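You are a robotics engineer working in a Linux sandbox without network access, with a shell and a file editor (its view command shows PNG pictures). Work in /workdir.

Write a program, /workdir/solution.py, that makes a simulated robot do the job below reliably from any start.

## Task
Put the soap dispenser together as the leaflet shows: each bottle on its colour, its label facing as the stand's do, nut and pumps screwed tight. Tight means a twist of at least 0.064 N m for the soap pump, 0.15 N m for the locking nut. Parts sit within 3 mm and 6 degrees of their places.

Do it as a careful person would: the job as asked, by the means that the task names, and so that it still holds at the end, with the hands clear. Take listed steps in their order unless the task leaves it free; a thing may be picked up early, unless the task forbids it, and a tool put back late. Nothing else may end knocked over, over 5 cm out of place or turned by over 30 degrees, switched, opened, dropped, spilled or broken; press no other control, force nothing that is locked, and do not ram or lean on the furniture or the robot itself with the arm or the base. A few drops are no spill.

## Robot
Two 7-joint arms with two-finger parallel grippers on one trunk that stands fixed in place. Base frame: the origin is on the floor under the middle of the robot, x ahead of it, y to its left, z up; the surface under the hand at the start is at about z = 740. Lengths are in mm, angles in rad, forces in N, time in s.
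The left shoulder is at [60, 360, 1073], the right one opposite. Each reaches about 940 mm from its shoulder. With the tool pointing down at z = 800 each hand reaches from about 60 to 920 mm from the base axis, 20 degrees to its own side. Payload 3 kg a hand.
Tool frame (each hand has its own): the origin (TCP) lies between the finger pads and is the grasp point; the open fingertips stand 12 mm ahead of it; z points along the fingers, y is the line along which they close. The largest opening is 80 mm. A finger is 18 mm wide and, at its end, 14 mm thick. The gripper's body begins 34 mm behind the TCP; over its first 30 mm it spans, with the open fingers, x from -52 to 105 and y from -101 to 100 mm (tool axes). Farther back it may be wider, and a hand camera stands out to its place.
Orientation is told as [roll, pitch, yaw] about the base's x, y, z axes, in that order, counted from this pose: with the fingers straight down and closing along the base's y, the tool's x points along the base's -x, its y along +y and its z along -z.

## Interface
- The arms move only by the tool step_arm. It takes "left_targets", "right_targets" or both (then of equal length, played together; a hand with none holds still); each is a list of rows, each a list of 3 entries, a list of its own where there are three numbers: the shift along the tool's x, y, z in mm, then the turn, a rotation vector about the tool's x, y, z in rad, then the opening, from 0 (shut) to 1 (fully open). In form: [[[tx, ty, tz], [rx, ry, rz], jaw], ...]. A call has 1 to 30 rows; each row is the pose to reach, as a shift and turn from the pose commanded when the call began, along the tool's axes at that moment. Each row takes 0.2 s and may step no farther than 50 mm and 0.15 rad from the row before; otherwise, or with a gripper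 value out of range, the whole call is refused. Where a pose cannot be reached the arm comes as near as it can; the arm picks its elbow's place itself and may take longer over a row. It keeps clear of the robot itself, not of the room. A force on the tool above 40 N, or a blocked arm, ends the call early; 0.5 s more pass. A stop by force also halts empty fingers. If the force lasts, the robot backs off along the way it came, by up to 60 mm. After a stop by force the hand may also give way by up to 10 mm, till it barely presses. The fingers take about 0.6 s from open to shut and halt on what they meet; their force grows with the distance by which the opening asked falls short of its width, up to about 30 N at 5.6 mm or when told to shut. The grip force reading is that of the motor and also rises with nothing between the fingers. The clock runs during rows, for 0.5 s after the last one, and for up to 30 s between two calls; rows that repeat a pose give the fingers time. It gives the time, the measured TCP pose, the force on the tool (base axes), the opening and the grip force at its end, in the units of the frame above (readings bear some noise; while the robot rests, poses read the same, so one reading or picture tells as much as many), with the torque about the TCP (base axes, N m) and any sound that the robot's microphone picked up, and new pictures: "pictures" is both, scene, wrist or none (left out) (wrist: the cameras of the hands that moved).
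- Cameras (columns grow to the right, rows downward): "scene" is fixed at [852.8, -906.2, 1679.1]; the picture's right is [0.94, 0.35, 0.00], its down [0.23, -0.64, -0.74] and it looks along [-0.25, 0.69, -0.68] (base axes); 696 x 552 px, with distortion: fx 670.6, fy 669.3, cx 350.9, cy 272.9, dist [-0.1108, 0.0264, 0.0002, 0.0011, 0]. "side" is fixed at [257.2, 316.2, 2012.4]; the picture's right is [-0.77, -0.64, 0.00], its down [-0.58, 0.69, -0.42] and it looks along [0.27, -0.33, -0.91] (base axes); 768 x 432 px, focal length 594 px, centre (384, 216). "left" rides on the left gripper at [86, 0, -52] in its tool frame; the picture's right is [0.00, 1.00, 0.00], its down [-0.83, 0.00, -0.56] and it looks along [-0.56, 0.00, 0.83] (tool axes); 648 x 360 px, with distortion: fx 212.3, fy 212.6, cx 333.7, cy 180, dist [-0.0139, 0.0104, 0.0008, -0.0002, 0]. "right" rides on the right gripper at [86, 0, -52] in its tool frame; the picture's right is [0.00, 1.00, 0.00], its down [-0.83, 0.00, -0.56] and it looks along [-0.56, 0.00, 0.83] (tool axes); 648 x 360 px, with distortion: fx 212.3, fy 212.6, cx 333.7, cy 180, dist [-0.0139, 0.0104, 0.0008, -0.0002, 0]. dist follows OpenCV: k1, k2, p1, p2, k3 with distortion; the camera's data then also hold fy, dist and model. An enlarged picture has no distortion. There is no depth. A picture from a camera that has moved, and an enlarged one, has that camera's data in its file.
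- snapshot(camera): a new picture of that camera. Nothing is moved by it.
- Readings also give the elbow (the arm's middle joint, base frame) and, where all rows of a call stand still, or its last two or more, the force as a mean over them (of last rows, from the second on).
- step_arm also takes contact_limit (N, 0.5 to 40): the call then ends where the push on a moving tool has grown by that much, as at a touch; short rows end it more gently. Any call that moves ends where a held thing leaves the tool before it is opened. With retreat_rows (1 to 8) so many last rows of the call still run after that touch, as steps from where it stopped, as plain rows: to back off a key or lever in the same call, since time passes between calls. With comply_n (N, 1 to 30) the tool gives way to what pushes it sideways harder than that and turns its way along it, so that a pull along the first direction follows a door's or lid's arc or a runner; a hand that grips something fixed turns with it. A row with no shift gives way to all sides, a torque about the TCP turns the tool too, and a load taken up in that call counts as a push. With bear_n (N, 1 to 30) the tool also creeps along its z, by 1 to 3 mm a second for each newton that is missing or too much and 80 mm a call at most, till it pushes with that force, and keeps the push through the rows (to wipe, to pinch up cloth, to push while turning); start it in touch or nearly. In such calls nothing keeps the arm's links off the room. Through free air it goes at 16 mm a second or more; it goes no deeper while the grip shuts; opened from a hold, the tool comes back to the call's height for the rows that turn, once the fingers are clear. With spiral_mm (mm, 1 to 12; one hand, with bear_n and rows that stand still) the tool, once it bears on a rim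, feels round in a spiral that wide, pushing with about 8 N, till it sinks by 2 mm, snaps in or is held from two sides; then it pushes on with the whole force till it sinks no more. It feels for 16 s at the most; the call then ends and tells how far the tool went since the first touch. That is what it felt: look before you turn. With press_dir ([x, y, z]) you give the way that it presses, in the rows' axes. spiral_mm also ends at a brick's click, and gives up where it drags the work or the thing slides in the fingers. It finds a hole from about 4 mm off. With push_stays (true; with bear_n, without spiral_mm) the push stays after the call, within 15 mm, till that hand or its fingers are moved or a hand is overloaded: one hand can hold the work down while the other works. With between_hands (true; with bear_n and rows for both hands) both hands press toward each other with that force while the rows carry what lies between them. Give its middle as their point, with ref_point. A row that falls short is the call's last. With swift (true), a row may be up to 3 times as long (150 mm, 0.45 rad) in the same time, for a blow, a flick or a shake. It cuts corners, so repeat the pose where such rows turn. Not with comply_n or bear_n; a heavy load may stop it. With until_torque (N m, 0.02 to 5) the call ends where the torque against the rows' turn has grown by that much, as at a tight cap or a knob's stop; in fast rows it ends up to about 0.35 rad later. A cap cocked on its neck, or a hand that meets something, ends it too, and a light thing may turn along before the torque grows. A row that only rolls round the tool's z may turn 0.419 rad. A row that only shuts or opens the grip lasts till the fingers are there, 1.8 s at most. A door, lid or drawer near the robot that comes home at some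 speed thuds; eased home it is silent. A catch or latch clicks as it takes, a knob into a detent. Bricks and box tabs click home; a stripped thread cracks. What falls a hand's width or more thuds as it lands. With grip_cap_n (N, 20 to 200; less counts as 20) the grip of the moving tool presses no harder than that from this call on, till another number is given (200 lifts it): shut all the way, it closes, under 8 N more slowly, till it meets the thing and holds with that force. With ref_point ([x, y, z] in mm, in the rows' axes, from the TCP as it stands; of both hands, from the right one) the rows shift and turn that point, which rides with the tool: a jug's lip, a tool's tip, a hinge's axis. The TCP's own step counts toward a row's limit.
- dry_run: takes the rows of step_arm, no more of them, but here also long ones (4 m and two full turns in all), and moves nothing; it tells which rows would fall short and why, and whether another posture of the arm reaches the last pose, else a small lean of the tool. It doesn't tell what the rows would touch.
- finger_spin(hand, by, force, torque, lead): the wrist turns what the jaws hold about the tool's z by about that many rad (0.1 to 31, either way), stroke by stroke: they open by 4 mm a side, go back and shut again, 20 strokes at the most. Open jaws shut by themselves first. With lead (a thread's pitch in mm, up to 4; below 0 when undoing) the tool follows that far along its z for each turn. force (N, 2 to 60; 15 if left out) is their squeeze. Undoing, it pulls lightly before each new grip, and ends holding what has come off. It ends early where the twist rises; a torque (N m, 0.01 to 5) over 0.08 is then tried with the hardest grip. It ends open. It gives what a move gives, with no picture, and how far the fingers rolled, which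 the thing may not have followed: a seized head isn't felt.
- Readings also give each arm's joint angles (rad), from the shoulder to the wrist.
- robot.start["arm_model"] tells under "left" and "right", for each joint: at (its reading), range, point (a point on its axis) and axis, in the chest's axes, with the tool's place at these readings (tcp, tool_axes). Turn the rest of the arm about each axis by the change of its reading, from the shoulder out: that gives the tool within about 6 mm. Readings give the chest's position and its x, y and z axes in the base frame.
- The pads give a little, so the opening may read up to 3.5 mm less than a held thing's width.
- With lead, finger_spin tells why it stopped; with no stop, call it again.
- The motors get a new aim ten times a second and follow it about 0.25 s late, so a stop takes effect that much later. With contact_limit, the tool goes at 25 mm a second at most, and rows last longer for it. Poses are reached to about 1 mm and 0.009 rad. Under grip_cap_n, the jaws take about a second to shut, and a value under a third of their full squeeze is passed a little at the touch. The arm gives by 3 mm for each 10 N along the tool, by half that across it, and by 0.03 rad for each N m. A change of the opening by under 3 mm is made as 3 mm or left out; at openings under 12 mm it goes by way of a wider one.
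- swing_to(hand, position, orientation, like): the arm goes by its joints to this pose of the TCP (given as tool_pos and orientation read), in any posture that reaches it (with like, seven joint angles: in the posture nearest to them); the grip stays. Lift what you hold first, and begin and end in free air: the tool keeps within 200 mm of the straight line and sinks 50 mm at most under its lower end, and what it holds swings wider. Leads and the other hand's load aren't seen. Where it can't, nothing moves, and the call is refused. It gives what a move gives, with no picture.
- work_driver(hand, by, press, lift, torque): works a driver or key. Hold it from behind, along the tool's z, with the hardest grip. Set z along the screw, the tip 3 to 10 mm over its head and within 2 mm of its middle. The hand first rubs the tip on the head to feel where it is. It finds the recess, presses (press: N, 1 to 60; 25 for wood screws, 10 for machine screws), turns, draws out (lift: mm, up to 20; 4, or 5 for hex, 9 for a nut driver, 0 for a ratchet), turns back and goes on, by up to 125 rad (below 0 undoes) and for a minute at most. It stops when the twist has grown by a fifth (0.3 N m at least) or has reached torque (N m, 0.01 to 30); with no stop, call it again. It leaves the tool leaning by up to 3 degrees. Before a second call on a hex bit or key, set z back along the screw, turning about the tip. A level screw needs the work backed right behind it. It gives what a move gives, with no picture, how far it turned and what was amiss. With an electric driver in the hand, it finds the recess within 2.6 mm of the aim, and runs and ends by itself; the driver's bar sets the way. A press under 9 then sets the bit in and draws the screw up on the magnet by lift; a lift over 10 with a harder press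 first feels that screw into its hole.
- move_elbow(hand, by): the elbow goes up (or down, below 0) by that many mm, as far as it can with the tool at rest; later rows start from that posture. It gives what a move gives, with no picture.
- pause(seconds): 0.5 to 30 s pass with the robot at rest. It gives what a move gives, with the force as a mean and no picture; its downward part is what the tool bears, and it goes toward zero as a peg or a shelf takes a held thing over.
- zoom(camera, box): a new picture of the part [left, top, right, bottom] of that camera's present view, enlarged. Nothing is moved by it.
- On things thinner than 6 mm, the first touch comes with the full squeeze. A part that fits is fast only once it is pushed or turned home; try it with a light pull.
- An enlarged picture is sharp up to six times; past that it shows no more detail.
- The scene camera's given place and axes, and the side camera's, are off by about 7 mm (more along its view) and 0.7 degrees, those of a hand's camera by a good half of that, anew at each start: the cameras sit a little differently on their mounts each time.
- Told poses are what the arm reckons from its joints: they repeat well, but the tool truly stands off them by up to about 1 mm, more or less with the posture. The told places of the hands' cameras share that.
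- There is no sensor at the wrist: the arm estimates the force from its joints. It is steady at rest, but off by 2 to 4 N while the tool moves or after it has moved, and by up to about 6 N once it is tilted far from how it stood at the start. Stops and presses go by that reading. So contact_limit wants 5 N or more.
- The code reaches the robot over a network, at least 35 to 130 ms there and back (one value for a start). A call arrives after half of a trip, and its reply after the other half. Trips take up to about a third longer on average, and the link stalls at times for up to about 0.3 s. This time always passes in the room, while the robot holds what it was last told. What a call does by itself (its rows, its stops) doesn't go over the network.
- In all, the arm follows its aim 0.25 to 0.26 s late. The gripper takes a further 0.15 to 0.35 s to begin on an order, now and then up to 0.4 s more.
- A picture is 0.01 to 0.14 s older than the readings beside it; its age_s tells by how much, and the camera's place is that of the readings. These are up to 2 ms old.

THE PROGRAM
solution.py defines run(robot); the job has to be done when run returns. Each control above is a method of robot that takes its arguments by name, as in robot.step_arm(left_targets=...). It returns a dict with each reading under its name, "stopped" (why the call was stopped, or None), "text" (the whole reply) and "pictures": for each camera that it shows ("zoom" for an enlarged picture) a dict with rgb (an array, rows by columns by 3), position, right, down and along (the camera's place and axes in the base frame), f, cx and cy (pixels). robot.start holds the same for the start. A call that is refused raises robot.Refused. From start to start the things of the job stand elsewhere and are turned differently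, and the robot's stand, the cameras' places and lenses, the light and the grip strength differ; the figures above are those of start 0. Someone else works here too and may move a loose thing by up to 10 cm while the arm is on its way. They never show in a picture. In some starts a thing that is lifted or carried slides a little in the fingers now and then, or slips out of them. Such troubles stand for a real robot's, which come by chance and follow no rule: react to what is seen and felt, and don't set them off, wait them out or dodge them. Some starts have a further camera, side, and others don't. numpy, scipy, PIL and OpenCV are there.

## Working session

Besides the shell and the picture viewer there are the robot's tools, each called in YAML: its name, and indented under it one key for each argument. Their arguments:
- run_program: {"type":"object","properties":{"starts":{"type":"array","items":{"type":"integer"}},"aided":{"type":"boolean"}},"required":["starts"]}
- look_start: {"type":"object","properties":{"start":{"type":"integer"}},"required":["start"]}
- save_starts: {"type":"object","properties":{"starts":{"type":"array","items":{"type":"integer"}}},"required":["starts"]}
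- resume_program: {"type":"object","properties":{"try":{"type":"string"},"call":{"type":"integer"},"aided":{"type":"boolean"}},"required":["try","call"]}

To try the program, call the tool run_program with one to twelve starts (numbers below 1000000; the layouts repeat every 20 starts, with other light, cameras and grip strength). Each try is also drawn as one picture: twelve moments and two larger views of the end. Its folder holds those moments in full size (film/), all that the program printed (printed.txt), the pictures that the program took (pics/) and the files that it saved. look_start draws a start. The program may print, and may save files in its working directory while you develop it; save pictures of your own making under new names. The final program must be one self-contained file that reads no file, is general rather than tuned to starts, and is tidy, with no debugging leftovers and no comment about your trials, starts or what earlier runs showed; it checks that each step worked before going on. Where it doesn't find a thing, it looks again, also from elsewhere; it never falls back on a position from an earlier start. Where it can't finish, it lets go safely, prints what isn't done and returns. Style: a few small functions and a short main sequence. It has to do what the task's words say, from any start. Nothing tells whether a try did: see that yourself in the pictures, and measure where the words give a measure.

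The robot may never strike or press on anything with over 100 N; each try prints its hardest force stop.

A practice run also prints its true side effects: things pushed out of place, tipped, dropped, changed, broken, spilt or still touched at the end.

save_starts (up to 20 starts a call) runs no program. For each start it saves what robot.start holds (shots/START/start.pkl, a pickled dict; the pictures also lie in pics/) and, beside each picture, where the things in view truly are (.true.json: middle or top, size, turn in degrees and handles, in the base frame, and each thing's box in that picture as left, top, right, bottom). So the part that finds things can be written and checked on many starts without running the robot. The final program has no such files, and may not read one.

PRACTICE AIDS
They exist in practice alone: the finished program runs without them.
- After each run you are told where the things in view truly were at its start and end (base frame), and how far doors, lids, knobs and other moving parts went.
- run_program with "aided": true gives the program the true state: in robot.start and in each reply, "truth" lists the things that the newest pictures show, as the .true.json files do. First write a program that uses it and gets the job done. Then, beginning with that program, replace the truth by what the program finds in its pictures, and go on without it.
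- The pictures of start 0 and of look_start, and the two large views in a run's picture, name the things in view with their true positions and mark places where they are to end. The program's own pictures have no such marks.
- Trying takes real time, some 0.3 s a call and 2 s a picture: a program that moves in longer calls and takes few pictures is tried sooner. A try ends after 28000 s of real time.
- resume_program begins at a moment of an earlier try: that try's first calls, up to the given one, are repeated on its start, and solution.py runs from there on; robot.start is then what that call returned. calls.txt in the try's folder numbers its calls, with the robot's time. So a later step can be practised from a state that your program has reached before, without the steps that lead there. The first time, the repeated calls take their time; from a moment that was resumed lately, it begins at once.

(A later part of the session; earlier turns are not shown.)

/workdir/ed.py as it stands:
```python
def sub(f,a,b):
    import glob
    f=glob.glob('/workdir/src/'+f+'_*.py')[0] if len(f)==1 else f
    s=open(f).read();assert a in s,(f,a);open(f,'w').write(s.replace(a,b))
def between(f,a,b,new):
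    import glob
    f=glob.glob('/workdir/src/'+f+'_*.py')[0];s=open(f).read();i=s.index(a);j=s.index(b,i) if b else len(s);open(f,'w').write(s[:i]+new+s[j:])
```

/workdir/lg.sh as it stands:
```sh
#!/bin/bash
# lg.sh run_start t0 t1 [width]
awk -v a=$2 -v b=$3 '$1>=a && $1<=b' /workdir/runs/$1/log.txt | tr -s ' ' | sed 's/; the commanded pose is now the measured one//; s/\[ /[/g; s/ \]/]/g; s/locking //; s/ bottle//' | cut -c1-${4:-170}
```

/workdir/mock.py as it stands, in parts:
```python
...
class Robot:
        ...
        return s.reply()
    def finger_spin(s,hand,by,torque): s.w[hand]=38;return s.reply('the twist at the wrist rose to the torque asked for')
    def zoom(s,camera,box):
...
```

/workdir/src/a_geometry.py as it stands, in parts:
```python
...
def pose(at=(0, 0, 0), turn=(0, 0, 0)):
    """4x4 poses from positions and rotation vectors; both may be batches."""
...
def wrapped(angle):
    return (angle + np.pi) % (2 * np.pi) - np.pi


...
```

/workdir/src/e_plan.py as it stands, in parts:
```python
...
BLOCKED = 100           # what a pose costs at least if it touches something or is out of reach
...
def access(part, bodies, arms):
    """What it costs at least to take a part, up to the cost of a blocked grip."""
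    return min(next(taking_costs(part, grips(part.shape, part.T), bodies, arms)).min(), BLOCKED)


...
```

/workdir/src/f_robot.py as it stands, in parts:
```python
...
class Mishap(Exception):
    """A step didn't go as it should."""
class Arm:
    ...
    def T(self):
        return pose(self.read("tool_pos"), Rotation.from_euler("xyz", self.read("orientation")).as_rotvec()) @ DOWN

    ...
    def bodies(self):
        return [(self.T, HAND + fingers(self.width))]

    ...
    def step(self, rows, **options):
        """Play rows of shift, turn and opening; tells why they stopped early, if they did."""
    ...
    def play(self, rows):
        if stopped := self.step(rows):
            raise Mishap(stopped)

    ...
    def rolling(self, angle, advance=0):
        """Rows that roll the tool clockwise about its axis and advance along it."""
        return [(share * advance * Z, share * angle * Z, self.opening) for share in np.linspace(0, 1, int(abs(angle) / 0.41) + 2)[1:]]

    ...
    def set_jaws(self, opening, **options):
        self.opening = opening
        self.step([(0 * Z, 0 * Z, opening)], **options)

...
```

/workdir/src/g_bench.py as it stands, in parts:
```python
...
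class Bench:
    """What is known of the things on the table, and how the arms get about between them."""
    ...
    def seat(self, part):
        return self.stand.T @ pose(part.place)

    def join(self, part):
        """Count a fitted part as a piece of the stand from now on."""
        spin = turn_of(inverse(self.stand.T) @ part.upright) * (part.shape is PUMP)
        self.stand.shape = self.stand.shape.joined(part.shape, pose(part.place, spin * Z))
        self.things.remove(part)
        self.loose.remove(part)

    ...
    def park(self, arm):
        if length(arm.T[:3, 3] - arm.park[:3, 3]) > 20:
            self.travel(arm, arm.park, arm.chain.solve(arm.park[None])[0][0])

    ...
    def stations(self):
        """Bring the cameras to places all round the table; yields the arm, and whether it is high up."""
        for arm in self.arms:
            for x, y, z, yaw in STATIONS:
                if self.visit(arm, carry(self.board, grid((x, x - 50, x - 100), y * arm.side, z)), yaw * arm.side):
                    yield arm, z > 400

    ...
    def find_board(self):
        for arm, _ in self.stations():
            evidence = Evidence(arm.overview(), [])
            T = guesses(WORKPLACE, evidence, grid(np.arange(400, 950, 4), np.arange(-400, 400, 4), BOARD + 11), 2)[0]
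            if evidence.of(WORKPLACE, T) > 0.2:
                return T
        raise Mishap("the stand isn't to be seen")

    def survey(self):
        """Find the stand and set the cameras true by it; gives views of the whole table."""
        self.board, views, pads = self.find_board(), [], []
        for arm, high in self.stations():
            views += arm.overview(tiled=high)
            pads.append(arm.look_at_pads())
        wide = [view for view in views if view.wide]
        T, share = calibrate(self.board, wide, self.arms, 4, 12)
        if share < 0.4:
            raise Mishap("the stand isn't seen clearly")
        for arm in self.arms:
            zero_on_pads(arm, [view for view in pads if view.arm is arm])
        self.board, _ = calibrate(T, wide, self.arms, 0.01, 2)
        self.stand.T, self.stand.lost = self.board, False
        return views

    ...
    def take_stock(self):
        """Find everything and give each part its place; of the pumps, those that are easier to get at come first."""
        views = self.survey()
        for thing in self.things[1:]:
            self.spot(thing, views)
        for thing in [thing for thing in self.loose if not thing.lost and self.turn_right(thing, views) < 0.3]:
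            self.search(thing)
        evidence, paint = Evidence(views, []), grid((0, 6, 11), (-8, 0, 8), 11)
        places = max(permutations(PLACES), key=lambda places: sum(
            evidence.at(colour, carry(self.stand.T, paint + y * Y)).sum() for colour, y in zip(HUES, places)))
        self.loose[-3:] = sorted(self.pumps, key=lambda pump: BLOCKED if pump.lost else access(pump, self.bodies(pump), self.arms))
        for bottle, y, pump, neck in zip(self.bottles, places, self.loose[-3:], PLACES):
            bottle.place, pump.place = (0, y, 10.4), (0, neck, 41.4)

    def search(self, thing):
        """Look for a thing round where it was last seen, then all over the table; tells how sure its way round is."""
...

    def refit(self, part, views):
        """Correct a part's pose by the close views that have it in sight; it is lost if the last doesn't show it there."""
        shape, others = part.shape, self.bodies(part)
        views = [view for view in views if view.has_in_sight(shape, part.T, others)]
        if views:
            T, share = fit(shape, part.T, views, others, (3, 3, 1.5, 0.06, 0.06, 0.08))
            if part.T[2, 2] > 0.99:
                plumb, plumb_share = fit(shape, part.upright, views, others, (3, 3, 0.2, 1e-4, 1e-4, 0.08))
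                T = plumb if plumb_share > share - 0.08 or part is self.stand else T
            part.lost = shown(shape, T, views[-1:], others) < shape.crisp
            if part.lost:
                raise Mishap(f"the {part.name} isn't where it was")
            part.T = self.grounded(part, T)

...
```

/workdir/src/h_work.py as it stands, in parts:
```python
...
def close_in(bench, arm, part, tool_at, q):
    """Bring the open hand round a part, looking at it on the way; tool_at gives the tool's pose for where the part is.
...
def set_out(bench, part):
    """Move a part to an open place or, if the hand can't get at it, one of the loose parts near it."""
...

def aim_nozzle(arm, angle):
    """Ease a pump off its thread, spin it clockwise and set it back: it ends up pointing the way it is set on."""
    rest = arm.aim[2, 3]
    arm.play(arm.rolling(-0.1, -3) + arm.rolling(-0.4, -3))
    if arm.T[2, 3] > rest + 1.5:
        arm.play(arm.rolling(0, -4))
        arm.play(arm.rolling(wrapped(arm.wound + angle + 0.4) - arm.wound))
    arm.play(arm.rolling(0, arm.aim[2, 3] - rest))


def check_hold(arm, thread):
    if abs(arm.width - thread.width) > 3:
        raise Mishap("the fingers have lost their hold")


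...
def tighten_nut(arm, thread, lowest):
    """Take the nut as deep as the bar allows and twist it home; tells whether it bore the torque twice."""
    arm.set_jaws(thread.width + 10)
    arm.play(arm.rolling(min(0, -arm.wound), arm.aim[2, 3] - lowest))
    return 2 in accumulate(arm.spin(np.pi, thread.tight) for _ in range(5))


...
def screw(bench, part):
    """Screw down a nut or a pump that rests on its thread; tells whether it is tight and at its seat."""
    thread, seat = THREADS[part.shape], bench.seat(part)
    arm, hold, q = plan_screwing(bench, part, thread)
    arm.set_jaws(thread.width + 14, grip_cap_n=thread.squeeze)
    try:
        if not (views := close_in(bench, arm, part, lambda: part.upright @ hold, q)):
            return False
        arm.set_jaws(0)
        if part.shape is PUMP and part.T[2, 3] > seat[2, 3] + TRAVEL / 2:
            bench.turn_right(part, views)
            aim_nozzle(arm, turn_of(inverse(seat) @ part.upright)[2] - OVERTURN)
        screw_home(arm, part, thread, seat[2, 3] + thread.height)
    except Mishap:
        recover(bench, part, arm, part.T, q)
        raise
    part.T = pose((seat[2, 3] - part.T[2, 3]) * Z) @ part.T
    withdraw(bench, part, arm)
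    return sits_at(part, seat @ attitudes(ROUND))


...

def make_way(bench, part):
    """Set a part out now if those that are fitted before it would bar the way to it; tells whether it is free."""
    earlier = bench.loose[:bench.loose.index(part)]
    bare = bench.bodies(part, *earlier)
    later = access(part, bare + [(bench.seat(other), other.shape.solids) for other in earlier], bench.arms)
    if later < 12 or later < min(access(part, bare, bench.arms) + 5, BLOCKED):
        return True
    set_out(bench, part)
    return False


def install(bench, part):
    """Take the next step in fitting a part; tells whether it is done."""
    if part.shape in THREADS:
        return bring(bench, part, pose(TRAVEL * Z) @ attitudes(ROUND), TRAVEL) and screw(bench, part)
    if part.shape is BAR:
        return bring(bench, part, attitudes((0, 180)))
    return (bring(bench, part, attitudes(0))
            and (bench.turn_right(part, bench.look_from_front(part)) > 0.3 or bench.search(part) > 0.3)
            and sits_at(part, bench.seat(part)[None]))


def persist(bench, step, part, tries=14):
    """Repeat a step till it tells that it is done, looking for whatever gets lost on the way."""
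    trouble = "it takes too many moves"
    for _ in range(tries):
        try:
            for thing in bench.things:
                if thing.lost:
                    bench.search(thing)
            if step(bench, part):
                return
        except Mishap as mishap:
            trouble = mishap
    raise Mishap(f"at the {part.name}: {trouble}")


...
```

```bash
cd /workdir && cat > nz.py <<'E'
import sys,glob,re
for d in sorted(sum([glob.glob(f'runs/{r}_start*/log.txt') for r in sys.argv[1:]],[])):
    L=[re.sub(r'\s+',' ',l).replace('[ ','[').replace(' ]',']') for l in open(d)]
    for i,l in enumerate(L):
        if ' orient ' in l and 'step_ 2 ' in L[i+1] and 'step_ 1 ' in L[i-1]:
            o=[]
            for m in L[i-1],L[i+1],L[i+2],L[i+3]:
                g=re.search(r'step_ (\d+) \S*\s?\[\S+ \S+ (\S+)\] e \[\S+ \S+ (\S+)\] F \[\S+ \S+ (\S+)\] Tz (\S+)',m)
                if g: o.append('n%s z%s e%s F%s T%s'%g.groups())
            print(d[5:16],' | '.join(o))
E
python3 nz.py 027
```

```text
027_start32 n1 z887.2 e-0. F0.4 T0.18 | n2 z890.7 e0.5 F-0.4 T0.02 | n1 z894.8 e0.6 F-0.8 T0.0 | n10 z895.9 e1.7 F1. T-0.11
027_start32 n1 z888. e0.4 F0.4 T0.02 | n2 z888.8 e-1.8 F-4.1 T-0.27 | n1 z888.1 e0.5 F1.4 T0.07 | n9 z886.8 e0.9 F2.5 T0.05
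027_start32 n1 z887.6 e0.2 F0.7 T0.14 | n2 z890.1 e-0.3 F-1.4 T-0.05 | n1 z893.7 e-0.7 F-0.7 T-0.04 | n1 z894.8 e0.4 F-1.2 T0.05
027_start33 n1 z887.3 e0.1 F-0.6 T-0.11 | n2 z892. e1.8 F-1. T0.01 | n1 z894.3 e0.1 F-1.7 T-0.07 | n6 z893.8 e-0.4 F-1.5 T0.01
027_start33 n1 z887.6 e0.2 F-0.8 T-0.01 | n2 z890.9 e0.5 F-1.6 T-0.1 | n1 z894.3 e-0.1 F-2.8 T-0.18 | n5 z894.5 e0.1 F-2.5 T-0.01
027_start33 n1 z887.8 e0.3 F-2.1 T-0.01 | n2 z891.3 e0.8 F-1.7 T-0.18 | n1 z894.3 e-0.2 F-1.7 T-0.14 | n1 z894.3 e-0.2 F-2.1 T-0.06
027_start34 n1 z887.4 e0.1 F2.1 T0.19 | n2 z890.6 e0.3 F0.7 T-0.08 | n1 z894.5 e0.2 F2.3 T-0.34 | n8 z894.4 e0.1 F0.2 T-0.18
027_start34 n1 z886.6 e0.1 F0.7 T0.18 | n2 z888.4 e-1.1 F-3.2 T-0.08 | n1 z893.7 e0.2 F0.9 T0.07 | n1 z893.3 e-0.2 F-0.7 T0.15
027_start34 n1 z886.5 e-0.6 F-0.1 T0.18 | n2 z890.2 e0.1 F-0.2 T-0.16 | n1 z894. e-0.1 F-0.1 T-0.22 | n5 z893.7 e-0.4 F0.4 T0.08
027_start35 n1 z888.4 e-0.2 F1.6 T0.06 | n2 z891.2 e-0.4 F1.3 T0.12 | n1 z895.8 e0.2 F0.3 T0.02 | n5 z895.7 e0.1 F-0.9 T-0.06
027_start35 n1 z888.5 e0.2 F1.1 T0.08 | n2 z891.5 e0.2 F1.1 T0.03 | n1 z895.9 e0.6 F-0.5 T0.02 | n5 z895.1 e-0.2 F0.4 T-0.04
027_start35 n1 z888.6 e0.3 F1. T0.03 | n2 z892.1 e0.8 F-0.6 T0.06 | n1 z895.5 e0.2 F-1.5 T-0.05 | n2 z895.6 e0.3 F0.9 T0.0
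027_start36 n1 z887.7 e0. F0.8 T-0.17 | n2 z890.8 e0.1 F0.9 T-0.1 | n1 z894.5 e-0.2 F-0.9 T-0.06 | n8 z894.5 e-0.2 F-0.8 T-0.19
027_start36 n1 z887.4 e-0.1 F2.7 T0.1 | n2 z889.9 e-0.6 F-0.5 T-0.01 | n1 z894.4 e-0.1 F-1. T-0.13 | n6 z894.6 e0.1 F-0.1 T-0.15
027_start36 n1 z887.2 e-0.1 F0.4 T0.03 | n2 z888.5 e-1.8 F0.2 T0.03 | n1 z887.9 e0.6 F2.2 T0.11 | n11 z885.8 e0.7 F2.5 T0.01
027_start37 n1 z887.6 e0.3 F-0.5 T-0.06 | n2 z890.2 e-0.1 F-0.4 T-0.03 | n1 z894.7 e0.4 F-0.3 T-0.06 | n5 z894.8 e0.5 F-1.2 T0.04
027_start37 n1 z887.7 e0.1 F1.8 T0.0 | n2 z888.8 e-1.8 F0.4 T0.18 | n1 z888.3 e0.7 F3.5 T0.19 | n10 z886.5 e0.7 F4.7 T0.13
027_start37 n1 z887.7 e0.4 F1.2 T0.18 | n2 z890.6 e0.3 F-0.3 T0.04 | n1 z894.5 e0.2 F-0.3 T-0.1 | n2 z895. e0.7 F0.5 T0.06
027_start38 n1 z886.5 e-0.1 F2.5 T0.08 | n2 z889.9 e0.3 F-0.5 T0.05 | n1 z894.3 e0.7 F-0.9 T0.03 | n1 z893.4 e-0.2 F0. T0.01
027_start38 n1 z886.4 e-0.3 F2.6 T0.14 | n2 z890. e0.3 F-0.5 T0.05 | n1 z893.7 e-0. F-1.2 T0.0 | n1 z893.7 e-0. F-0.6 T-0.02
027_start38 n1 z887.2 e0. F-0.8 T0.01 | n2 z888.9 e-1.3 F-2.2 T-0.07 | n1 z894.6 e0.4 F-2.1 T0.14 | n11 z894.1 e-0.1 F-2. T-0.07
027_start39 n1 z887.8 e0. F0.3 T0.3 | n2 z890. e-0.8 F0.8 T0.19 | n1 z894.2 e-0.6 F-1.2 T0.3 | n13 z894.4 e-0.4 F0.9 T0.23
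027_start39 n1 z888. e0. F1.1 T0.28 | n2 z889.6 e-1.4 F0.8 T0.3 | n1 z895.2 e0.2 F0.2 T0.3 | n12 z895.4 e0.4 F0.9 T0.27
027_start39 n1 z887.4 e0.1 F1.1 T0.18 | n2 z889.9 e-0.4 F-1.3 T0.0 | n1 z894.7 e0.4 F-1.2 T-0.09 | n1 z894.6 e0.3 F-0.1 T-0.23
027_start42 n1 z887.8 e0.4 F1.7 T0.33 | n2 z890.9 e0.5 F0.1 T0.16 | n1 z894.8 e0.4 F0.3 T0.25 | n8 z895. e0.6 F0. T0.1
027_start42 n1 z886.6 e-0.2 F1.8 T0.25 | n2 z889.2 e-0.6 F0.5 T0.15 | n1 z893.4 e-0.4 F-0.8 T0.13 | n11 z894. e0.2 F-0.9 T0.0
027_start42 n1 z887.7 e0.4 F1.3 T0.18 | n2 z888.9 e-1.4 F-2.9 T0.09 | n1 z893.9 e-0.4 F-0.9 T0.22 | n11 z894. e-0.3 F-1.8 T0.15
027_start47 n1 z886.6 e-0.4 F-0.3 T0.2 | n2 z891.3 e1.3 F-3.1 T-0.11 | n1 z893.7 e-0.3 F-3.6 T-0.09 | n5 z894.1 e0.1 F-1.5 T-0.02
027_start47 n1 z886.8 e0.1 F-1.8 T0.15 | n2 z890.4 e0.7 F-2.3 T-0.02 | n1 z893.7 e0. F-2.3 T-0.15 | n11 z893.3 e-0.4 F-0.8 T0.0
027_start47 n1 z886.7 e-0.3 F-0.3 T0.19 | n2 z890.5 e0.5 F-1.2 T0.11 | n1 z893.7 e-0.3 F-1.9 T0.05 | n2 z894. e-0. F-1.2 T0.11
```

```bash
cd /workdir && ./lg.sh 027_start47 442 540 200 | awk '!/ \. / || /contact_limit|spiral/' | cut -c1-200
```

```text
442 refit withdraw pump v [124, 125] share 0.66 [466.2 232.8 755.5] tilt87 yaw-174 d[1.6 2.8 4.2] r[2.9 -0.1 -0.1] TRUE [472.0, 205.0, 753.0] y-176 t90
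442 orient [466.2 232.8 755.5] tilt87 yaw-172 sure 1.00
442 INSTALL pump False
442 plan pump fit 24 cpu 0.3 left w30 tilt52>35 off[0. 0. 0. 0. 0. 0.] cost 7.5 to [706. 172.5 883.] tilt0 yaw60
452 refit close_in pump v [126] share 0.65 [466.7 233.4 755.1] tilt88 yaw-173 d[0.6 0.6 -0.4] r[-0.8 -0.5 0.1] TRUE [472.0, 205.0, 753.0] y-176 t90
456 refit close_in pump v [126, 127] share 0.52 [466.6 233.4 755.3] tilt87 yaw-173 d[-0.2 0. 0.2] r[-0. 1.4 -0.2] TRUE [472.0, 205.0, 753.0] y-176 t90
459 . 309 l step_ 9 contact_limit [466.7 237.3 757.9] e [0.4 0.3 -0.1] F [-0.8 -2.4 -0.2] Tz 0.28 w 40.1 g0 j7 0.3
469 inhand pump v 128 share 0.57 0.61 [-0.5 -0.2 -0.5 -0.4 -3.6 0.2] UPDATED [706. 171.9 1020.7] tilt4 yaw60 TRUE [704.0, 170.0, 992.0] y-45 t3
469 refit check_stand stand v [129] share 0.73 [704.4 109.8 761.6] tilt0 yaw-1 d[-1.3 -0.7 0.] r[0. -0. -0.4] TRUE [704.0, 110.0, 813.0] y-90 t0
470 inhand pump v 130 share 0.62 0.61 [-0.8 -0.2 1. -0. -0.6 -0.] kept [705.7 171.6 988.6] tilt0 yaw60 TRUE [702.0, 171.0, 960.0] y-45 t6
470 refit check_stand stand v [131] share 0.75 [704.2 110. 761.6] tilt0 yaw-1 d[-0.2 0.2 -0.] r[-0. 0. -0.] TRUE [704.0, 110.0, 813.0] y-90 t0
474 . 320 l step_ 30 contact_limit [705.1 174.7 970.9] e [0.6 0.2 87.2] F [0.9 0.4 0.2] Tz 0.01 w 29.0 g32 j7 -1.6 stopped in row 8 (left hand): the force on the tool changed by as much as was asked; 
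474 inhand pump v 132 share 0.61 0.61 [-0.9 -0.1 0.6 -0.1 -0.4 0.] kept [705.7 172.2 967.6] tilt0 yaw59 TRUE [702.0, 172.0, 939.0] y-45 t7
474 refit check_stand stand v [133] share 0.75 [704.1 110.3 761.6] tilt0 yaw-1 d[-0.1 0.3 -0.] r[-0. -0. -0.] TRUE [704.0, 110.0, 813.0] y-90 t0
480 . 323 l step_ 3 spiral_mm [703.9 176.3 953.2] e [-1.2 1.6 -17.7] F [0.4 -0.6 0.2] Tz 0.15 w 29.0 g32 j7 -1.6 the left tool went since the first touch: [-1.1, 1.8, -17.8] stopped in row 3 (left han
480 MISHAP the pump doesn't go in
488 inhand pump v 134 share 0.54 0.54 [-1. -0. 0.6 0.4 -0.7 -0.2] kept [466.4 233.4 952.5] tilt87 yaw-173 TRUE [472.0, 204.0, 953.0] y-165 t96
491 inhand pump v 135 share 0.55 0.55 [-1.1 0.2 0.4 0.3 -0.8 -0.1] kept [466.2 233.4 800.6] tilt87 yaw-173 TRUE [472.0, 204.0, 801.0] y-166 t96
495 . 332 l step_ 15 contact_limit [466.1 236.7 760.8] e [-0.1 0.1 9.8] F [-0.7 -0.4 0.2] Tz 0.17 w 28.8 g32 j7 0.3 stopped in row 14 (left hand): the force on the tool changed by as much as was asked
500 refit withdraw pump v [136, 137] share 0.64 [462.5 229.3 757.4] tilt91 yaw-176 d[-3.9 -4.3 -0.7] r[-3.6 2.2 0.] TRUE [468.0, 202.0, 754.0] y-176 t90
500 orient [462.5 229.3 757.4] tilt91 yaw-176 sure 1.00
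500 SEARCH stand
514 spot stand True 0.25 [704. 110.1 761.9] tilt0 yaw-1 cpu 4.5
514 orient [704. 110.1 761.9] tilt0 yaw-1 sure 1.00
514 SEARCH pump
538 spot pump True 0.5 [462.6 229.1 758.8] tilt90 yaw-176 cpu 1.6
538 orient [462.6 229.1 758.8] tilt90 yaw-176 sure 1.00
538 plan pump fit 24 cpu 0.2 right w30 tilt15>75 off[0. 0. 0. 0. 0. 0.] cost 10.3 to [705.3 171.9 883.4] tilt0 yaw104
```

```bash
cd /workdir && cat ed.py && cat src/a_geometry.py src/b_parts.py && cat build.sh
```

```text
def sub(f,a,b):
    import glob
    f=glob.glob('/workdir/src/'+f+'_*.py')[0] if len(f)==1 else f
    s=open(f).read();assert a in s,(f,a);open(f,'w').write(s.replace(a,b))
def between(f,a,b,new):
    import glob
    f=glob.glob('/workdir/src/'+f+'_*.py')[0];s=open(f).read();i=s.index(a);j=s.index(b,i) if b else len(s);open(f,'w').write(s[:i]+new+s[j:])
"""Assemble the soap dispenser: bottles, locking bar, nut, pumps. Lengths in mm, angles in rad."""
from contextlib import suppress
from dataclasses import dataclass, field, replace
from functools import cached_property
from itertools import accumulate, permutations
from typing import Callable

import cv2
import numpy as np
from scipy import ndimage
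from scipy.spatial.transform import Rotation

# ---------------------------------------------------------------- geometry

X, Y, Z = np.eye(3)


def pose(at=(0, 0, 0), turn=(0, 0, 0)):
    """4x4 poses from positions and rotation vectors; both may be batches."""
    at, turn = np.broadcast_arrays(np.array(at, float), np.array(turn, float))
    T = np.zeros(at.shape[:-1] + (4, 4))
    T[..., :3, :3] = Rotation.from_rotvec(turn.reshape(-1, 3).copy()).as_matrix().reshape(at.shape + (3,))
    T[..., :3, 3], T[..., 3, 3] = at, 1
    return T


def spun(axis, angle):
    return pose(turn=np.multiply.outer(angle, axis))


def inverse(T):
    return np.linalg.inv(T)


def turn_of(R):
    return Rotation.from_matrix(R[..., :3, :3]).as_rotvec()


def carry(T, points):
    return points @ np.swapaxes(T[..., :3, :3], -1, -2) + T[..., None, :3, 3]


def point(T, local):
    return T[..., :3, :3] @ np.array(local, float) + T[..., :3, 3]


def nudged(T, step, pivot=(0, 0, 0)):
    """T shifted and turned (base axes) about a point of its own."""
    middle = point(T, pivot)
    return pose(middle + step[..., :3], step[..., 3:]) @ pose(-middle) @ T


def wrapped(angle):
    return (angle + np.pi) % (2 * np.pi) - np.pi


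def length(v):
    return np.linalg.norm(v, axis=-1)


def unit(v):
    return v / np.maximum(length(v), 1e-9)[..., None]


def block(a, b, z0, z1, x=0, y=0, r=0):
    """An upright prism of half widths a and b, its upright edges rounded by r."""
    return x, y, z0, z1, a, b, r


def rod(r, z0, z1, x=0, y=0):
    return block(r, r, z0, z1, x, y, r)


def distance(points, bodies):
    """Signed distance from points to the nearest of the bodies, each a pose and its prisms."""
    best = np.full(points.shape[:-1], 1e3, np.float32)
    for T, prisms in bodies:
        px, py, pz = np.moveaxis(((points - T[:3, 3]) @ T[:3, :3]).astype(np.float32), -1, 0).copy()
        for x, y, z0, z1, a, b, r in prisms:
            u, v = abs(px - x) - (a - r), abs(py - y) - (b - r)
            side = np.sqrt(u.clip(0) ** 2 + v.clip(0) ** 2) + np.maximum(u, v).clip(None, 0) - r
            end = np.maximum(z0 - pz, pz - z1)
            gap = np.sqrt(side.clip(0) ** 2 + end.clip(0) ** 2) + np.maximum(side, end).clip(None, 0)
            best = np.minimum(best, gap)
    return best


def first_hit(origin, rays, bodies, grow=-0.7):
    """How many ray lengths from the origin each ray meets one of the bodies."""
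    best = np.full(len(rays), np.inf, np.float32)
    for T, prisms in bodies:
        x, y, z0, z1, a, b, r = np.float32(prisms).T[..., None]
        ox, oy, oz = np.float32((origin - T[:3, 3]) @ T[:3, :3])
        dx, dy, dz = np.float32(T[:3, :3].T @ rays.T + 1e-7)
        near, far, inset = 0, np.inf, 0.3 * r * (r < a) - grow
        for start, way, half in ((x - ox, dx, a - inset), (y - oy, dy, b - inset), ((z0 + z1) / 2 - oz, dz, (z1 - z0) / 2 + grow)):
            middle, reach = start / way, half / abs(way)
            near, far = np.maximum(near, middle - reach), np.minimum(far, middle + reach)
        flat = dx ** 2 + dy ** 2
        middle = ((x - ox) * dx + (y - oy) * dy) / flat
        square = (np.where(r < a, a + b, r + grow) ** 2 - ((x - ox) * dy - (y - oy) * dx) ** 2 / flat) / flat
        reach = np.sqrt(np.maximum(square, 0))
        near, far = np.maximum(near, middle - reach), np.minimum(far, middle + reach)
        best = np.minimum(best, np.where((near < far) & (near > 0), near, np.inf).min(0))
    return best


# ---------------------------------------------------------------- the parts' drawings

def outline(*prisms, step=6):
    """Points round the ends of prisms, and the tangents there."""
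    points, tangents = [], []
    for x, y, z0, z1, a, b, r in prisms:
        if r == a:
            angle = np.linspace(0, 2 * np.pi, max(6, int(6.3 * r / step)), endpoint=False)
            along = np.c_[-np.sin(angle), np.cos(angle), 0 * angle]
            ring = r * np.cross(along, Z)
        else:
            sides = [(s * way + side * out, way) for way, half, out in ((X, a - r, b * Y), (Y, b - r, a * X))
                     for side in (-1, 1) for s in np.linspace(-half, half, min(int(2 * half / step), 20) + 3)[1:-1]]
            ring, along = map(np.array, zip(*sides))
        for z in {z0, z1}:
            points.append(ring + (x, y, z))
            tangents.append(along)
    return np.vstack(points), np.vstack(tangents)


def grid(*axes):
    return np.stack(np.meshgrid(*axes, indexing="ij"), -1).reshape(-1, len(axes)).astype(float)


def attitudes(yaws, tilts=0, rolls=0):
    """All combinations of these angles (degrees) as poses."""
    return pose(turn=Rotation.from_euler("ZYZ", grid(yaws, tilts, rolls), degrees=True).as_rotvec())


def darkness(rgb):
    return -np.log(rgb.max(1) + 8)


def greyness(rgb):
    return -np.log(np.ptp(np.log(rgb + 8), axis=1) + 0.1)


@dataclass
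class Mark:
    """What tells apart the attitudes in which a part has the same outline."""
    facing: np.ndarray
    points: np.ndarray
    around: np.ndarray
    tone: Callable          # what the points have more of than their surroundings
    contrast: float         # and by how much
    turns: np.ndarray


@dataclass(eq=False)
class Shape:
    solids: list            # prisms that fill it
    edges: list             # prisms whose edges show; those of no height are lines on it
    looks: dict = None      # points of it by what they look like
    middle: tuple = (0, 0, 0)   # a point that has the first of these looks
    rests: np.ndarray = None    # attitudes in which it may be found
    flat: bool = False      # whether it only ever turns about the vertical
    shading: float = 1.0    # how much brightness counts beside colour at its edges
    crisp: float = 0.4      # the share of its edges that show, at least, where it truly is
    mark: Mark = None

    def __post_init__(self):
        self.rims, self.hull = outline(*self.edges, step=2.5), outline(*self.solids)[0]

    def joined(self, other, T):
        """This shape with another one standing upright in it at T."""
        def placed(prisms):
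            return [(*point(T, (x, y, z0)), T[2, 3] + z1, *sizes) for x, y, z0, z1, *sizes in prisms]

        return replace(self, solids=self.solids + placed(other.solids), edges=self.edges + placed(other.edges),
                       looks=self.looks | {look: carry(T, points) for look, points in other.looks.items()})

    def contour(self, eye):
        """Edge points and their tangents as seen from the eye, all in the part's frame."""
        points, tangents = [self.rims[0]], [self.rims[1]]
        for x, y, z0, z1, a, b, r in self.edges:
            heights = np.outer(np.linspace(z0, z1, min(int(z1 - z0) // 2, 20) + 2)[1:-1], Z)
            corners = np.array([(x + i * (a - r), y + j * (b - r), 0) for i in (-1, 1) for j in (-1, 1)])
            bearing = np.cross(corners.mean(0) - eye, unit((corners - eye) * (1, 1, 0)))[:, 2]
            for side, corner in ((1, corners[bearing.argmax()]), (-1, corners[bearing.argmin()])):
                points.append(corner + side * r * unit(np.cross(Z, corner - eye)) + heights)
                tangents.append(0 * heights + Z)
        return np.vstack(points), np.vstack(tangents)


HUES = {"yellow": (34, 55, 0.45), "blue": (185, 215, 0.3), "green": (68, 115, 0.25)}
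PLACES = (62, 0, -62)
ROUND = np.arange(0, 360, 15)

POSTS = [rod(6, 10, 111.4, y=118), rod(6, 10, 111.4, y=-118), rod(3, 111.4, 125, y=-118)]
GROUND = [block(400, 640, -300, -10.6, -55), block(150, 290, -11, 0, -30)]
RACK = Shape(
    solids=[block(95, 18, 0, 78, -5, -215)],
    edges=[block(95, 18, 78, 78, -5, -215), *(rod(3.6, 78, 78, x, -215) for x in (-75, -5, 65))],
    looks={"wood": grid(np.arange(-90, 90, 17), (-226, -204), 78)})
STAND = Shape(
    solids=[block(40, 135, 0, 10), rod(3, 111, 120, y=118), *POSTS, *(block(2, 88, 10, 30, x) for x in (-24, 24)),
            *(block(24, 2, 10, 30, y=y + wall) for y in PLACES for wall in (-24, 24))],
    edges=[block(40, 135, 10, 10), *POSTS, *(rod(15, 11, 11, y=y) for y in PLACES)],
    middle=(0, 0, 11), rests=attitudes(np.arange(-60, 61, 5)), flat=True, crisp=0.3,
    looks={"paint": grid((0, 6, 11), np.add.outer(PLACES, (-8, 0, 8)).ravel(), 11),
           "plain": grid((-10, 5, 20), (-104, -84, -40, -22, 22, 40, 84, 104), 11)})
WORKPLACE = STAND.joined(RACK, pose())
LEAFLET = Shape(
    solids=[block(3, 211, 0, 308, 2)], edges=[block(0.5, 210, 0, 306)],
    middle=(0, 0, 15), rests=attitudes(np.arange(-15, 16, 3), 30), flat=True,
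    looks={"paper": np.r_[grid(0, np.arange(-200, 201, 40), 14), grid(0, (-203, 203), np.arange(20, 120, 12))],
           "plain": np.r_[grid(-9, np.arange(-200, 201, 40), 0), grid(0, (-220, 220), np.arange(5, 50, 5))]})
BAR_TOP = [block(25.6, 132, 15, 15), *(rod(13, 15, 15, y=y) for y in PLACES)]
BAR = Shape(
    solids=[block(26, 132, 0, 15)], edges=[*BAR_TOP, *(rod(4, 15, 15, y=y) for y in (-118, 118))],
    middle=(13, 0, 15), rests=attitudes(np.arange(0, 180, 5)), flat=True, crisp=0.6,
    looks={"edge": outline(*BAR_TOP, step=14)[0]})
NECK = rod(11, 100, 121)
LABEL = Mark(-X, grid(-21, (-12, -4, 4, 12), (40, 52, 66, 70, 74)), grid(-21, (-12, -4, 4, 12), (84, 87, 90)),
             greyness, 0.7, attitudes(ROUND[::6]))
BOTTLES = {colour: Shape(
    solids=[block(21, 21, 0, 99, r=3), NECK], edges=[block(20.5, 20.5, 3, 99, r=4), NECK, rod(8, 121, 121)],
    middle=(0, 0, 50), rests=attitudes(ROUND, (0, 90)), shading=0.6, mark=LABEL,
    looks={colour: np.r_[grid((-17, 17), (-17, 17), np.arange(5, 96, 15)), grid((-5, 5), (-5, 5), (10, 90, 116))]})
    for colour in HUES}
BORE = Mark(-Z, outline(rod(1.5, 0, 0))[0], outline(rod(5, 0, 0), rod(8, 0, 0), step=3)[0],
            darkness, 0.2, np.array([pose(), pose(15 * Z, np.pi * X)]))
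NUT = Shape(
    solids=[rod(12.2, 0, 15), rod(7, 15, 17)], edges=[rod(12.1, 0, 15)], middle=(0, 0, 7.5), shading=0.15, mark=BORE,
    rests=np.r_[attitudes(0), attitudes(ROUND[::4], 40), attitudes(ROUND[:12:2], 90)],
    looks={"brass": outline(rod(9, 3, 12))[0]})
PUMP_SOLIDS = [rod(2.5, 0, 75), rod(15, 75, 94.3), rod(3.8, 94.3, 106.4), rod(10.4, 106.4, 116), block(6, 4, 109, 115, -16)]
PUMP = Shape(
    solids=PUMP_SOLIDS, edges=PUMP_SOLIDS[:-1], middle=(0, 0, 85), rests=attitudes(ROUND, (10, 90)),
    looks={"dark": outline(rod(12, 78, 92), rod(8, 109, 113), step=9)[0], "streak": grid(0, 0, np.arange(64, 0, -4))})
NOZZLE = Shape(solids=PUMP_SOLIDS, edges=PUMP_SOLIDS[-1:], middle=(0, 0, 111), rests=attitudes(np.arange(0, 360, 6)))

PAD_SOLIDS = [block(8.7, 4.6, -5.6, 8.7, y=y) for y in (-44.9, 44.9)]
PADS = Shape(solids=PAD_SOLIDS, edges=PAD_SOLIDS)
HAND = [block(20, 101, -108, -34), block(11, 15, -80, -45, -41), block(14, 12, -82, -48, 94), block(35, 12, -125, -66, 55),
        rod(44, -280, -107), block(24, 101, -150, -100)]


def fingers(opening):
    return [block(a, b, z0, z1, y=side * (opening / 2 + y)) for side in (-1, 1)
            for a, b, z0, z1, y in ((9, 7, -6, 12, 7), (9.5, 6, -16, -4, 13), (10.5, 9, -34, -15, 16))]
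#!/bin/bash
# build.sh [final]
cd /workdir; cat src/[a-h]_*.py > solution.py; [ "$1" = final ] || cat debug.py $1 >> solution.py; python3 -m py_compile solution.py && wc -l solution.py
```

```bash
cd /workdir
python3 - <<'E'
from ed import *
between('h','def aim_nozzle','def check_hold','''def aim_nozzle(arm, angle):
    """Ease a pump off its thread, spin it clockwise and set it back: it ends up pointing the way it is set on."""
    rest, goal = arm.aim[2, 3], wrapped(arm.wound + angle)
    arm.play(arm.rolling(-0.1, -3) + arm.rolling(-0.4, -3))
    if arm.T[2, 3] < rest + 1.5:
        arm.play(arm.rolling(-0.3))
    if arm.T[2, 3] > rest + 1.5:
        arm.play(arm.rolling(0, -4))
        arm.play(arm.rolling(goal - arm.wound))
    arm.play(arm.rolling(0, arm.aim[2, 3] - rest))


''')
sub('h','''    arm.play(arm.rolling(min(0, -arm.wound), arm.aim[2, 3] - lowest))
''','''    arm.play(arm.rolling(min(0, -arm.wound)))
    arm.play(arm.rolling(0, arm.aim[2, 3] - lowest))
''')
sub('h','''    arm.set_jaws(thread.width + 14, grip_cap_n=thread.squeeze)
    try:
        if not (views := close_in(bench, arm, part, lambda: part.upright @ hold, q)):
            return False
''','''    arm.set_jaws(thread.width + 14, grip_cap_n=thread.squeeze)

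    def tool_at():
        return pose(max(0, (seat - part.upright)[2, 3]) * Z) @ part.upright @ hold

    try:
        if not (views := close_in(bench, arm, part, tool_at, q)):
            part.lost = True
            return False
''')
between('h','def make_way','def install','''def make_way(bench, part):
    """Set a part out now if those that are fitted before it would bar the way to it; tells whether it is free."""
    bench.find_lost()
    earlier = bench.loose[:bench.loose.index(part)]
    bare = bench.bodies(part, *earlier)
    later = access(part, bare + [(bench.seat(other), other.shape.solids) for other in earlier], bench.arms)
    if later < 12 or later < min(access(part, bare, bench.arms) + 5, BLOCKED):
        return True
    set_out(bench, part)
    return False


''')
sub('h','''    """Take the next step in fitting a part; tells whether it is done."""
''','''    """Take the next step in fitting a part; tells whether it is done."""
    bench.find_lost()
''')
between('h','def persist',None,'''def persist(name, tries, step, *arguments):
    """Repeat a step till it tells that it is done."""
    trouble = "it takes too many moves"
    for _ in range(tries):
        try:
            if step(*arguments):
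                return
        except Mishap as mishap:
            trouble = mishap
    raise Mishap(f"at the {name}: {trouble}")


def run(robot):
    bench = Bench(robot)
    try:
        persist("first look", 3, bench.take_stock)
        for part in bench.loose[1:]:
            with suppress(Mishap):
                persist(part.name, 6, make_way, bench, part)
        for part in list(bench.loose):
            persist(part.name, 16, install, bench, part)
            bench.join(part)
        print("The dispenser is assembled.")
    except Mishap as mishap:
        print(f"Stopped {mishap}. Not fitted: {', '.join(part.name for part in bench.loose)}.")
    for arm in bench.arms:
        with suppress(Mishap):
            bench.park(arm)
''')
sub('g','''        self.board, views, pads = self.find_board(), [], []
''','''        for arm in self.arms:
            arm.mount = pose()
        self.board, views, pads = self.find_board(), [], []
''')
sub('g','''            bottle.place, pump.place = (0, y, 10.4), (0, neck, 41.4)
''','''            bottle.place, pump.place = (0, y, 10.4), (0, neck, 41.4)
        return True
''')
sub('g','''    def refit(self, part, views):''','''    def find_lost(self):
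        for thing in self.things:
            if thing.lost:
                self.search(thing)

    def refit(self, part, views):''')
sub('mock.py','def finger_spin(s,hand,by,torque)','def finger_spin(s,hand,by,torque,force)')
E
time python3 mock.py 2>&1 | cut -c1-250
```

```text
0 ye:l42/0 bl:l42/35 bl:l42/0 gr:l42/0 ba:r52/0 nu:r24/3| pu:r30/0| pu:r41/30 pu:r30/45| pu:r41/30 pu:r30/45|  sim639 pics109 cpu18
1 gr:l42/6* ye:l42/0 bl:l42/35 bl:l42/0 gr:l42/45 gr:l42/0 ba:l52/0 nu:l24/2| pu:l30/25| pu:r30/25 pu:l30/25| pu:r41/15 pu:r30/15|  sim729 pics121 cpu24
2 nu:l24/20 pu:r45/1 ye:l42/0 bl:l42/25 bl:l42/0 gr:l42/0 ba:l52/0 nu:r24/0| pu:l30/45| pu:r13/0 pu:r30/45| pu:r30/15|  sim752 pics115 cpu22
3 ye:r42/0 bl:r42/0 gr:l42/0 ba:r52/0 nu:r24/2| pu:r30/25| pu:l30/0 pu:l30/25| pu:l41/15 pu:r30/45|  sim644 pics103 cpu17
4 ye:l42/0 bl:l42/0 gr:l42/0 ba:r52/0 nu:r24/20| pu:l30/25 pu:l30/25| pu:r41/30 pu:r30/45| pu:r41/1 pu:r30/45|  sim662 pics109 cpu17
5 ye:l42/26 bl:l42/0 gr:l42/0 ba:l52/0 nu:l24/0| pu:l30/15 pu:l30/45| pu:r41/0 pu:r30/45| pu:r41/15 pu:r30/25 SWING(r0,d56,s51)|  sim653 pics109 cpu18
6 ye:r42/0 bl:r42/15 bl:r42/0 gr:l42/0 ba:r52/0 nu:l24/36| pu:r30/16| pu:r30/5| pu:r30/16|  sim612 pics97 cpu16
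7 ye:l42/0 bl:l42/0 gr:l42/0 ba:l52/0 nu:l24/5| pu:l30/20| pu:l5/3 pu:r30/45| pu:r41/30 pu:r30/15|  sim644 pics103 cpu17
8 nu:r24/2* ye:l42/0 bl:l42/0 gr:r42/0 ba:l52/0 nu:r24/0| pu:r30/0| pu:r41/30 pu:r30/35| pu:r48/30 pu:r30/45|  sim660 pics109 cpu14
9 pu:l41/16 ye:r42/16 bl:l42/0 gr:l42/0 ba:l52/0 nu:l24/46| pu:l30/35| pu:r30/15| pu:l30/45|  sim612 pics97 cpu10
10 ye:l42/0 bl:l42/0 gr:l42/0 ba:r52/0 nu:l24/35| pu:r41/30 pu:r30/15| pu:r41/30 pu:r30/45| pu:r41/4 pu:r30/35|  sim667 pics109 cpu19
11 pu:l41/15 pu:r30/10* ye:l42/0 bl:l42/26 bl:l42/0 gr:l42/0 ba:l52/0 nu:r24/20| pu:l30/0 pu:l30/25| pu:r30/45| pu:l30/45|  sim744 pics115 cpu22
13 ye:l42/26 bl:l42/0 gr:l42/0 ba:l52/0 nu:l24/1| pu:r30/45| pu:r30/24| pu:r41/2 pu:r30/35|  sim585 pics97 cpu14
12 pu:r45/15 ye:l42/0 bl:r42/20 bl:r42/0 gr:l42/0 ba:r52/0 nu:r24/20| pu:r5/0 pu:r30/45| pu:r41/30 pu:r30/45| pu:r30/35|  sim698 pics115 cpu21
14 ba:r52/0 pu:r13/1 ye:l42/0 bl:l42/0 gr:l42/0 ba:r52/0 nu:r24/0| pu:r41/15 pu:r30/45| pu:r41/30 pu:r30/35| pu:r30/55|  sim684 pics115 cpu13
15 ye:l42/0 bl:l42/0 gr:l42/35 gr:l42/0 ba:l52/0 nu:l24/32| pu:r30/25| pu:r30/43| pu:r41/15 pu:r30/35|  sim614 pics103 cpu10
16 nu:r24/8 ye:r42/36 ye:l42/0 bl:l42/0 gr:l42/0 gr:l42/8 ba:l52/0 nu:r24/0| pu:l30/26| pu:r30/35 pu:l30/45| pu:r30/35| SHORT(4)  sim721 pics115 cpu21
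17 ba:r52/0 pu:r13/4* ye:l42/0 bl:r42/0 gr:r22/0 ba:r52/0 nu:r24/0| pu:l30/24| pu:r41/30 pu:r30/25| pu:r30/55|  sim665 pics109 cpu22
18 ye:l42/0 bl:r42/0 gr:l42/0 ba:l52/0 nu:l24/1| pu:r30/5| pu:r41/30 pu:r30/45| pu:r13/14 pu:r30/15|  sim633 pics103 cpu18
19 pu:l41/15 ye:r42/35 bl:l42/0 gr:l42/0 ba:l52/0 nu:l24/45| pu:l5/0 pu:r30/45| pu:l30/45| pu:r41/30 pu:r30/45|  sim706 pics109 cpu20
real	2m58.843s
user	5m46.681s
sys	0m3.326s
```

```bash
cd /workdir && for f in runs/*/log.txt; do grep -B3 -H "MISHAP.*\(left the\|has slipped\|leaves\|slipped\)" $f | tr -s ' ' | grep " \. " | tail -n 100 | awk -v f=$f '{print}' | grep -i "stopped" | sed 's/runs\///; s/\/log.txt//; s/e \[.*w / w /' | cut -c1-200; done; grep -h "dropped\|thud" runs/*/log.txt | wc -l
```

```text
015_start0-343 . 274 l step_ 4 [401.3 -98.4 794.2] F [-1. 0.4 -0.7] Tz -0.02 w 41.2 j7 -0.6 stopped in row 4 (left hand): the held thing left the tool; the commanded pose is now the measured one
015_start0-605 . 437 r step_ 4 [ 704.7 -194.6 821.1] F [-1.1 -0.1 -1.1] Tz -0.13 w 0.0 j7 -1.5 stopped in row 4 (right hand): the held thing left the tool; the commanded pose is now the measured one
015_start6-124 . 97 r swing 0 [ 372. 69.2 1008.6] F [-0.1 -3.8 -1.2] Tz 0.44 w 0.0 j7 -0.7 heard: thud stopped (right hand): the held thing left the tool; the commanded pose is now the measured one
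015_start6-205 . 153 l step_ 3 [510.7 408.6 879. ] F [ 2. -3.2 -2.4] Tz -0.02 w 0.0 j7 -2.7 stopped in row 3 (left hand): the held thing left the tool; the commanded pose is now the measured one
015_start6-254 . 184 l swing 0 [ 646.5 241.7 1067.8] F [ 0.1 -5.4 -2.5] Tz 0.02 w 17.4 j7 0.3 heard: thud stopped (left hand): the held thing left the tool; the commanded pose is now the measured one
019_start20-853 . 612 r swing 0 [ 655.3 -162.1 957.3]  w the measured one
019_start20-886 . 640 r step_ 1 [ 657.6 -205.4 955.2]  w the measured one
019_start20-919 . 668 r step_ 2 [ 654.6 -223.5 961.1]  w the measured one
019_start20-963 . 703 r step_ 3 [660.2 -61.9 921.8]  w the measured one
019_start20-998 . 731 r step_ 3 [ 673.3 -165.2 933.3]  w the measured one
019_start20-1037 . 759 r step_ 3 [ 671.5 -169.7 933.3]  w the measured one
019_start20-1108 . 822 r step_ 2 [629. 86.5 956.4]  w the measured one
019_start21-720 . 526 l step_ 30 contact_limit [657.5 176.2 894.1]  w lies on the row's line, as far along as the tool got
019_start22-668 . 475 l step_ 19 contact_limit [742.9 -8.5 932.2]  w the measured one
019_start22-714 . 509 r swing 0 [767.9 -46.7 949. ]  w the measured one
019_start24-442 . 315 r step_ 3 [ 657.7 -162.8 930.8]  w the measured one
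019_start24-520 . 369 r swing 0 [657.2 2.2 961.2]  w the measured one
019_start24-599 . 425 r step_ 1 [634.8 63.9 958.8]  w the measured one
019_start24-649 . 459 r step_ 1 [622.2 95.5 954.3]  w the measured one
019_start24-696 . 492 r step_ 3 [635.4 -48.9 932.1]  w the measured one
019_start24-778 . 549 l step_ 2 [632.1 131.3 957.3]  w the measured one
019_start25-230 . 171 l swing 0 [ 616.3 160.1 1046.4]  w the measured one
019_start25-271 . 200 r step_ 4 [622.8 167.8 889.8]  w the measured one
019_start25-315 . 230 l step_ 3 [621.5 166.4 890.3]  w the measured one
019_start25-349 . 258 l step_ 3 [621.5 166.7 912.5]  w the measured one
019_start25-387 . 287 l step_ 5 [ 624.2 167.3 1050.9]  w the measured one
019_start25-723 . 505 r step_ 1 [ 649. -111.7 950.2]  w the measured one
019_start25-758 . 532 r step_ 3 [649.4 35.8 926.2]  w the measured one
019_start27-640 . 473 l step_ 3 [ 445.3 -210.2 801.8]  w the measured one
019_start28-521 . 378 r step_ 2 [ 649.4 -222.2 956.3]  w the measured one
019_start28-554 . 406 r step_ 1 [ 652.3 -230.7 946.8]  w the measured one
019_start28-595 . 437 r step_ 4 [ 652.9 -173.7 923.6]  w the measured one
019_start28-629 . 466 r step_ 1 [ 631.7 -262.3 955.4]  w the measured one
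019_start28-664 . 495 r step_ 2 [ 673.4 -108.6 957. ]  w the measured one
019_start28-701 . 523 r step_ 1 [683.9 -62.6 956.4]  w the measured one
019_start28-738 . 551 r step_ 2 [700.3 -29.3 954.5]  w the measured one
019_start28-774 . 578 r step_ 4 [ 684.4 -152.7 931. ]  w the measured one
021_start20-747 . 576 l step_ 30 contact_limit [653.4 29.2 893.5]  w lies on the row's line, as far along as the tool got
021_start25-156 . 124 l swing 0 [ 601.9 186.4 1046.8]  w the measured one
021_start25-1147 . 832 r step_ 13 [ 520.6 -439.9 933.5]  w the measured one
025_start26-189 . 155 l swing 0 [ 694.1 19.4 1030.4]  w the measured one
025_start30-117 . 103 l step_ 3 [661.5 336.3 891. ]  w the measured one
025_start31-133 . 105 r step_ 6 [715.1 -79.5 918.3]  w the measured one
027_start32-87 . 78 r swing 0 [ 717. -344.1 968.1]  w the measured one
027_start32-249 . 218 r swing 0 [ 465.9 218.9 1029.9]  w the measured one
027_start36-157 . 123 l step_ 5 [ 515.4 272.2 1017.2]  w the measured one
027_start36-398 . 289 r step_ 5 [475.5 29.4 808.6]  w the measured one
027_start38-577 . 404 r step_ 3 [ 772.5 -161.6 818.5]  w the measured one
9
```

```bash
cd /workdir && ./build.sh && cp -r src bak/src_028
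```

```text
1590 solution.py
```

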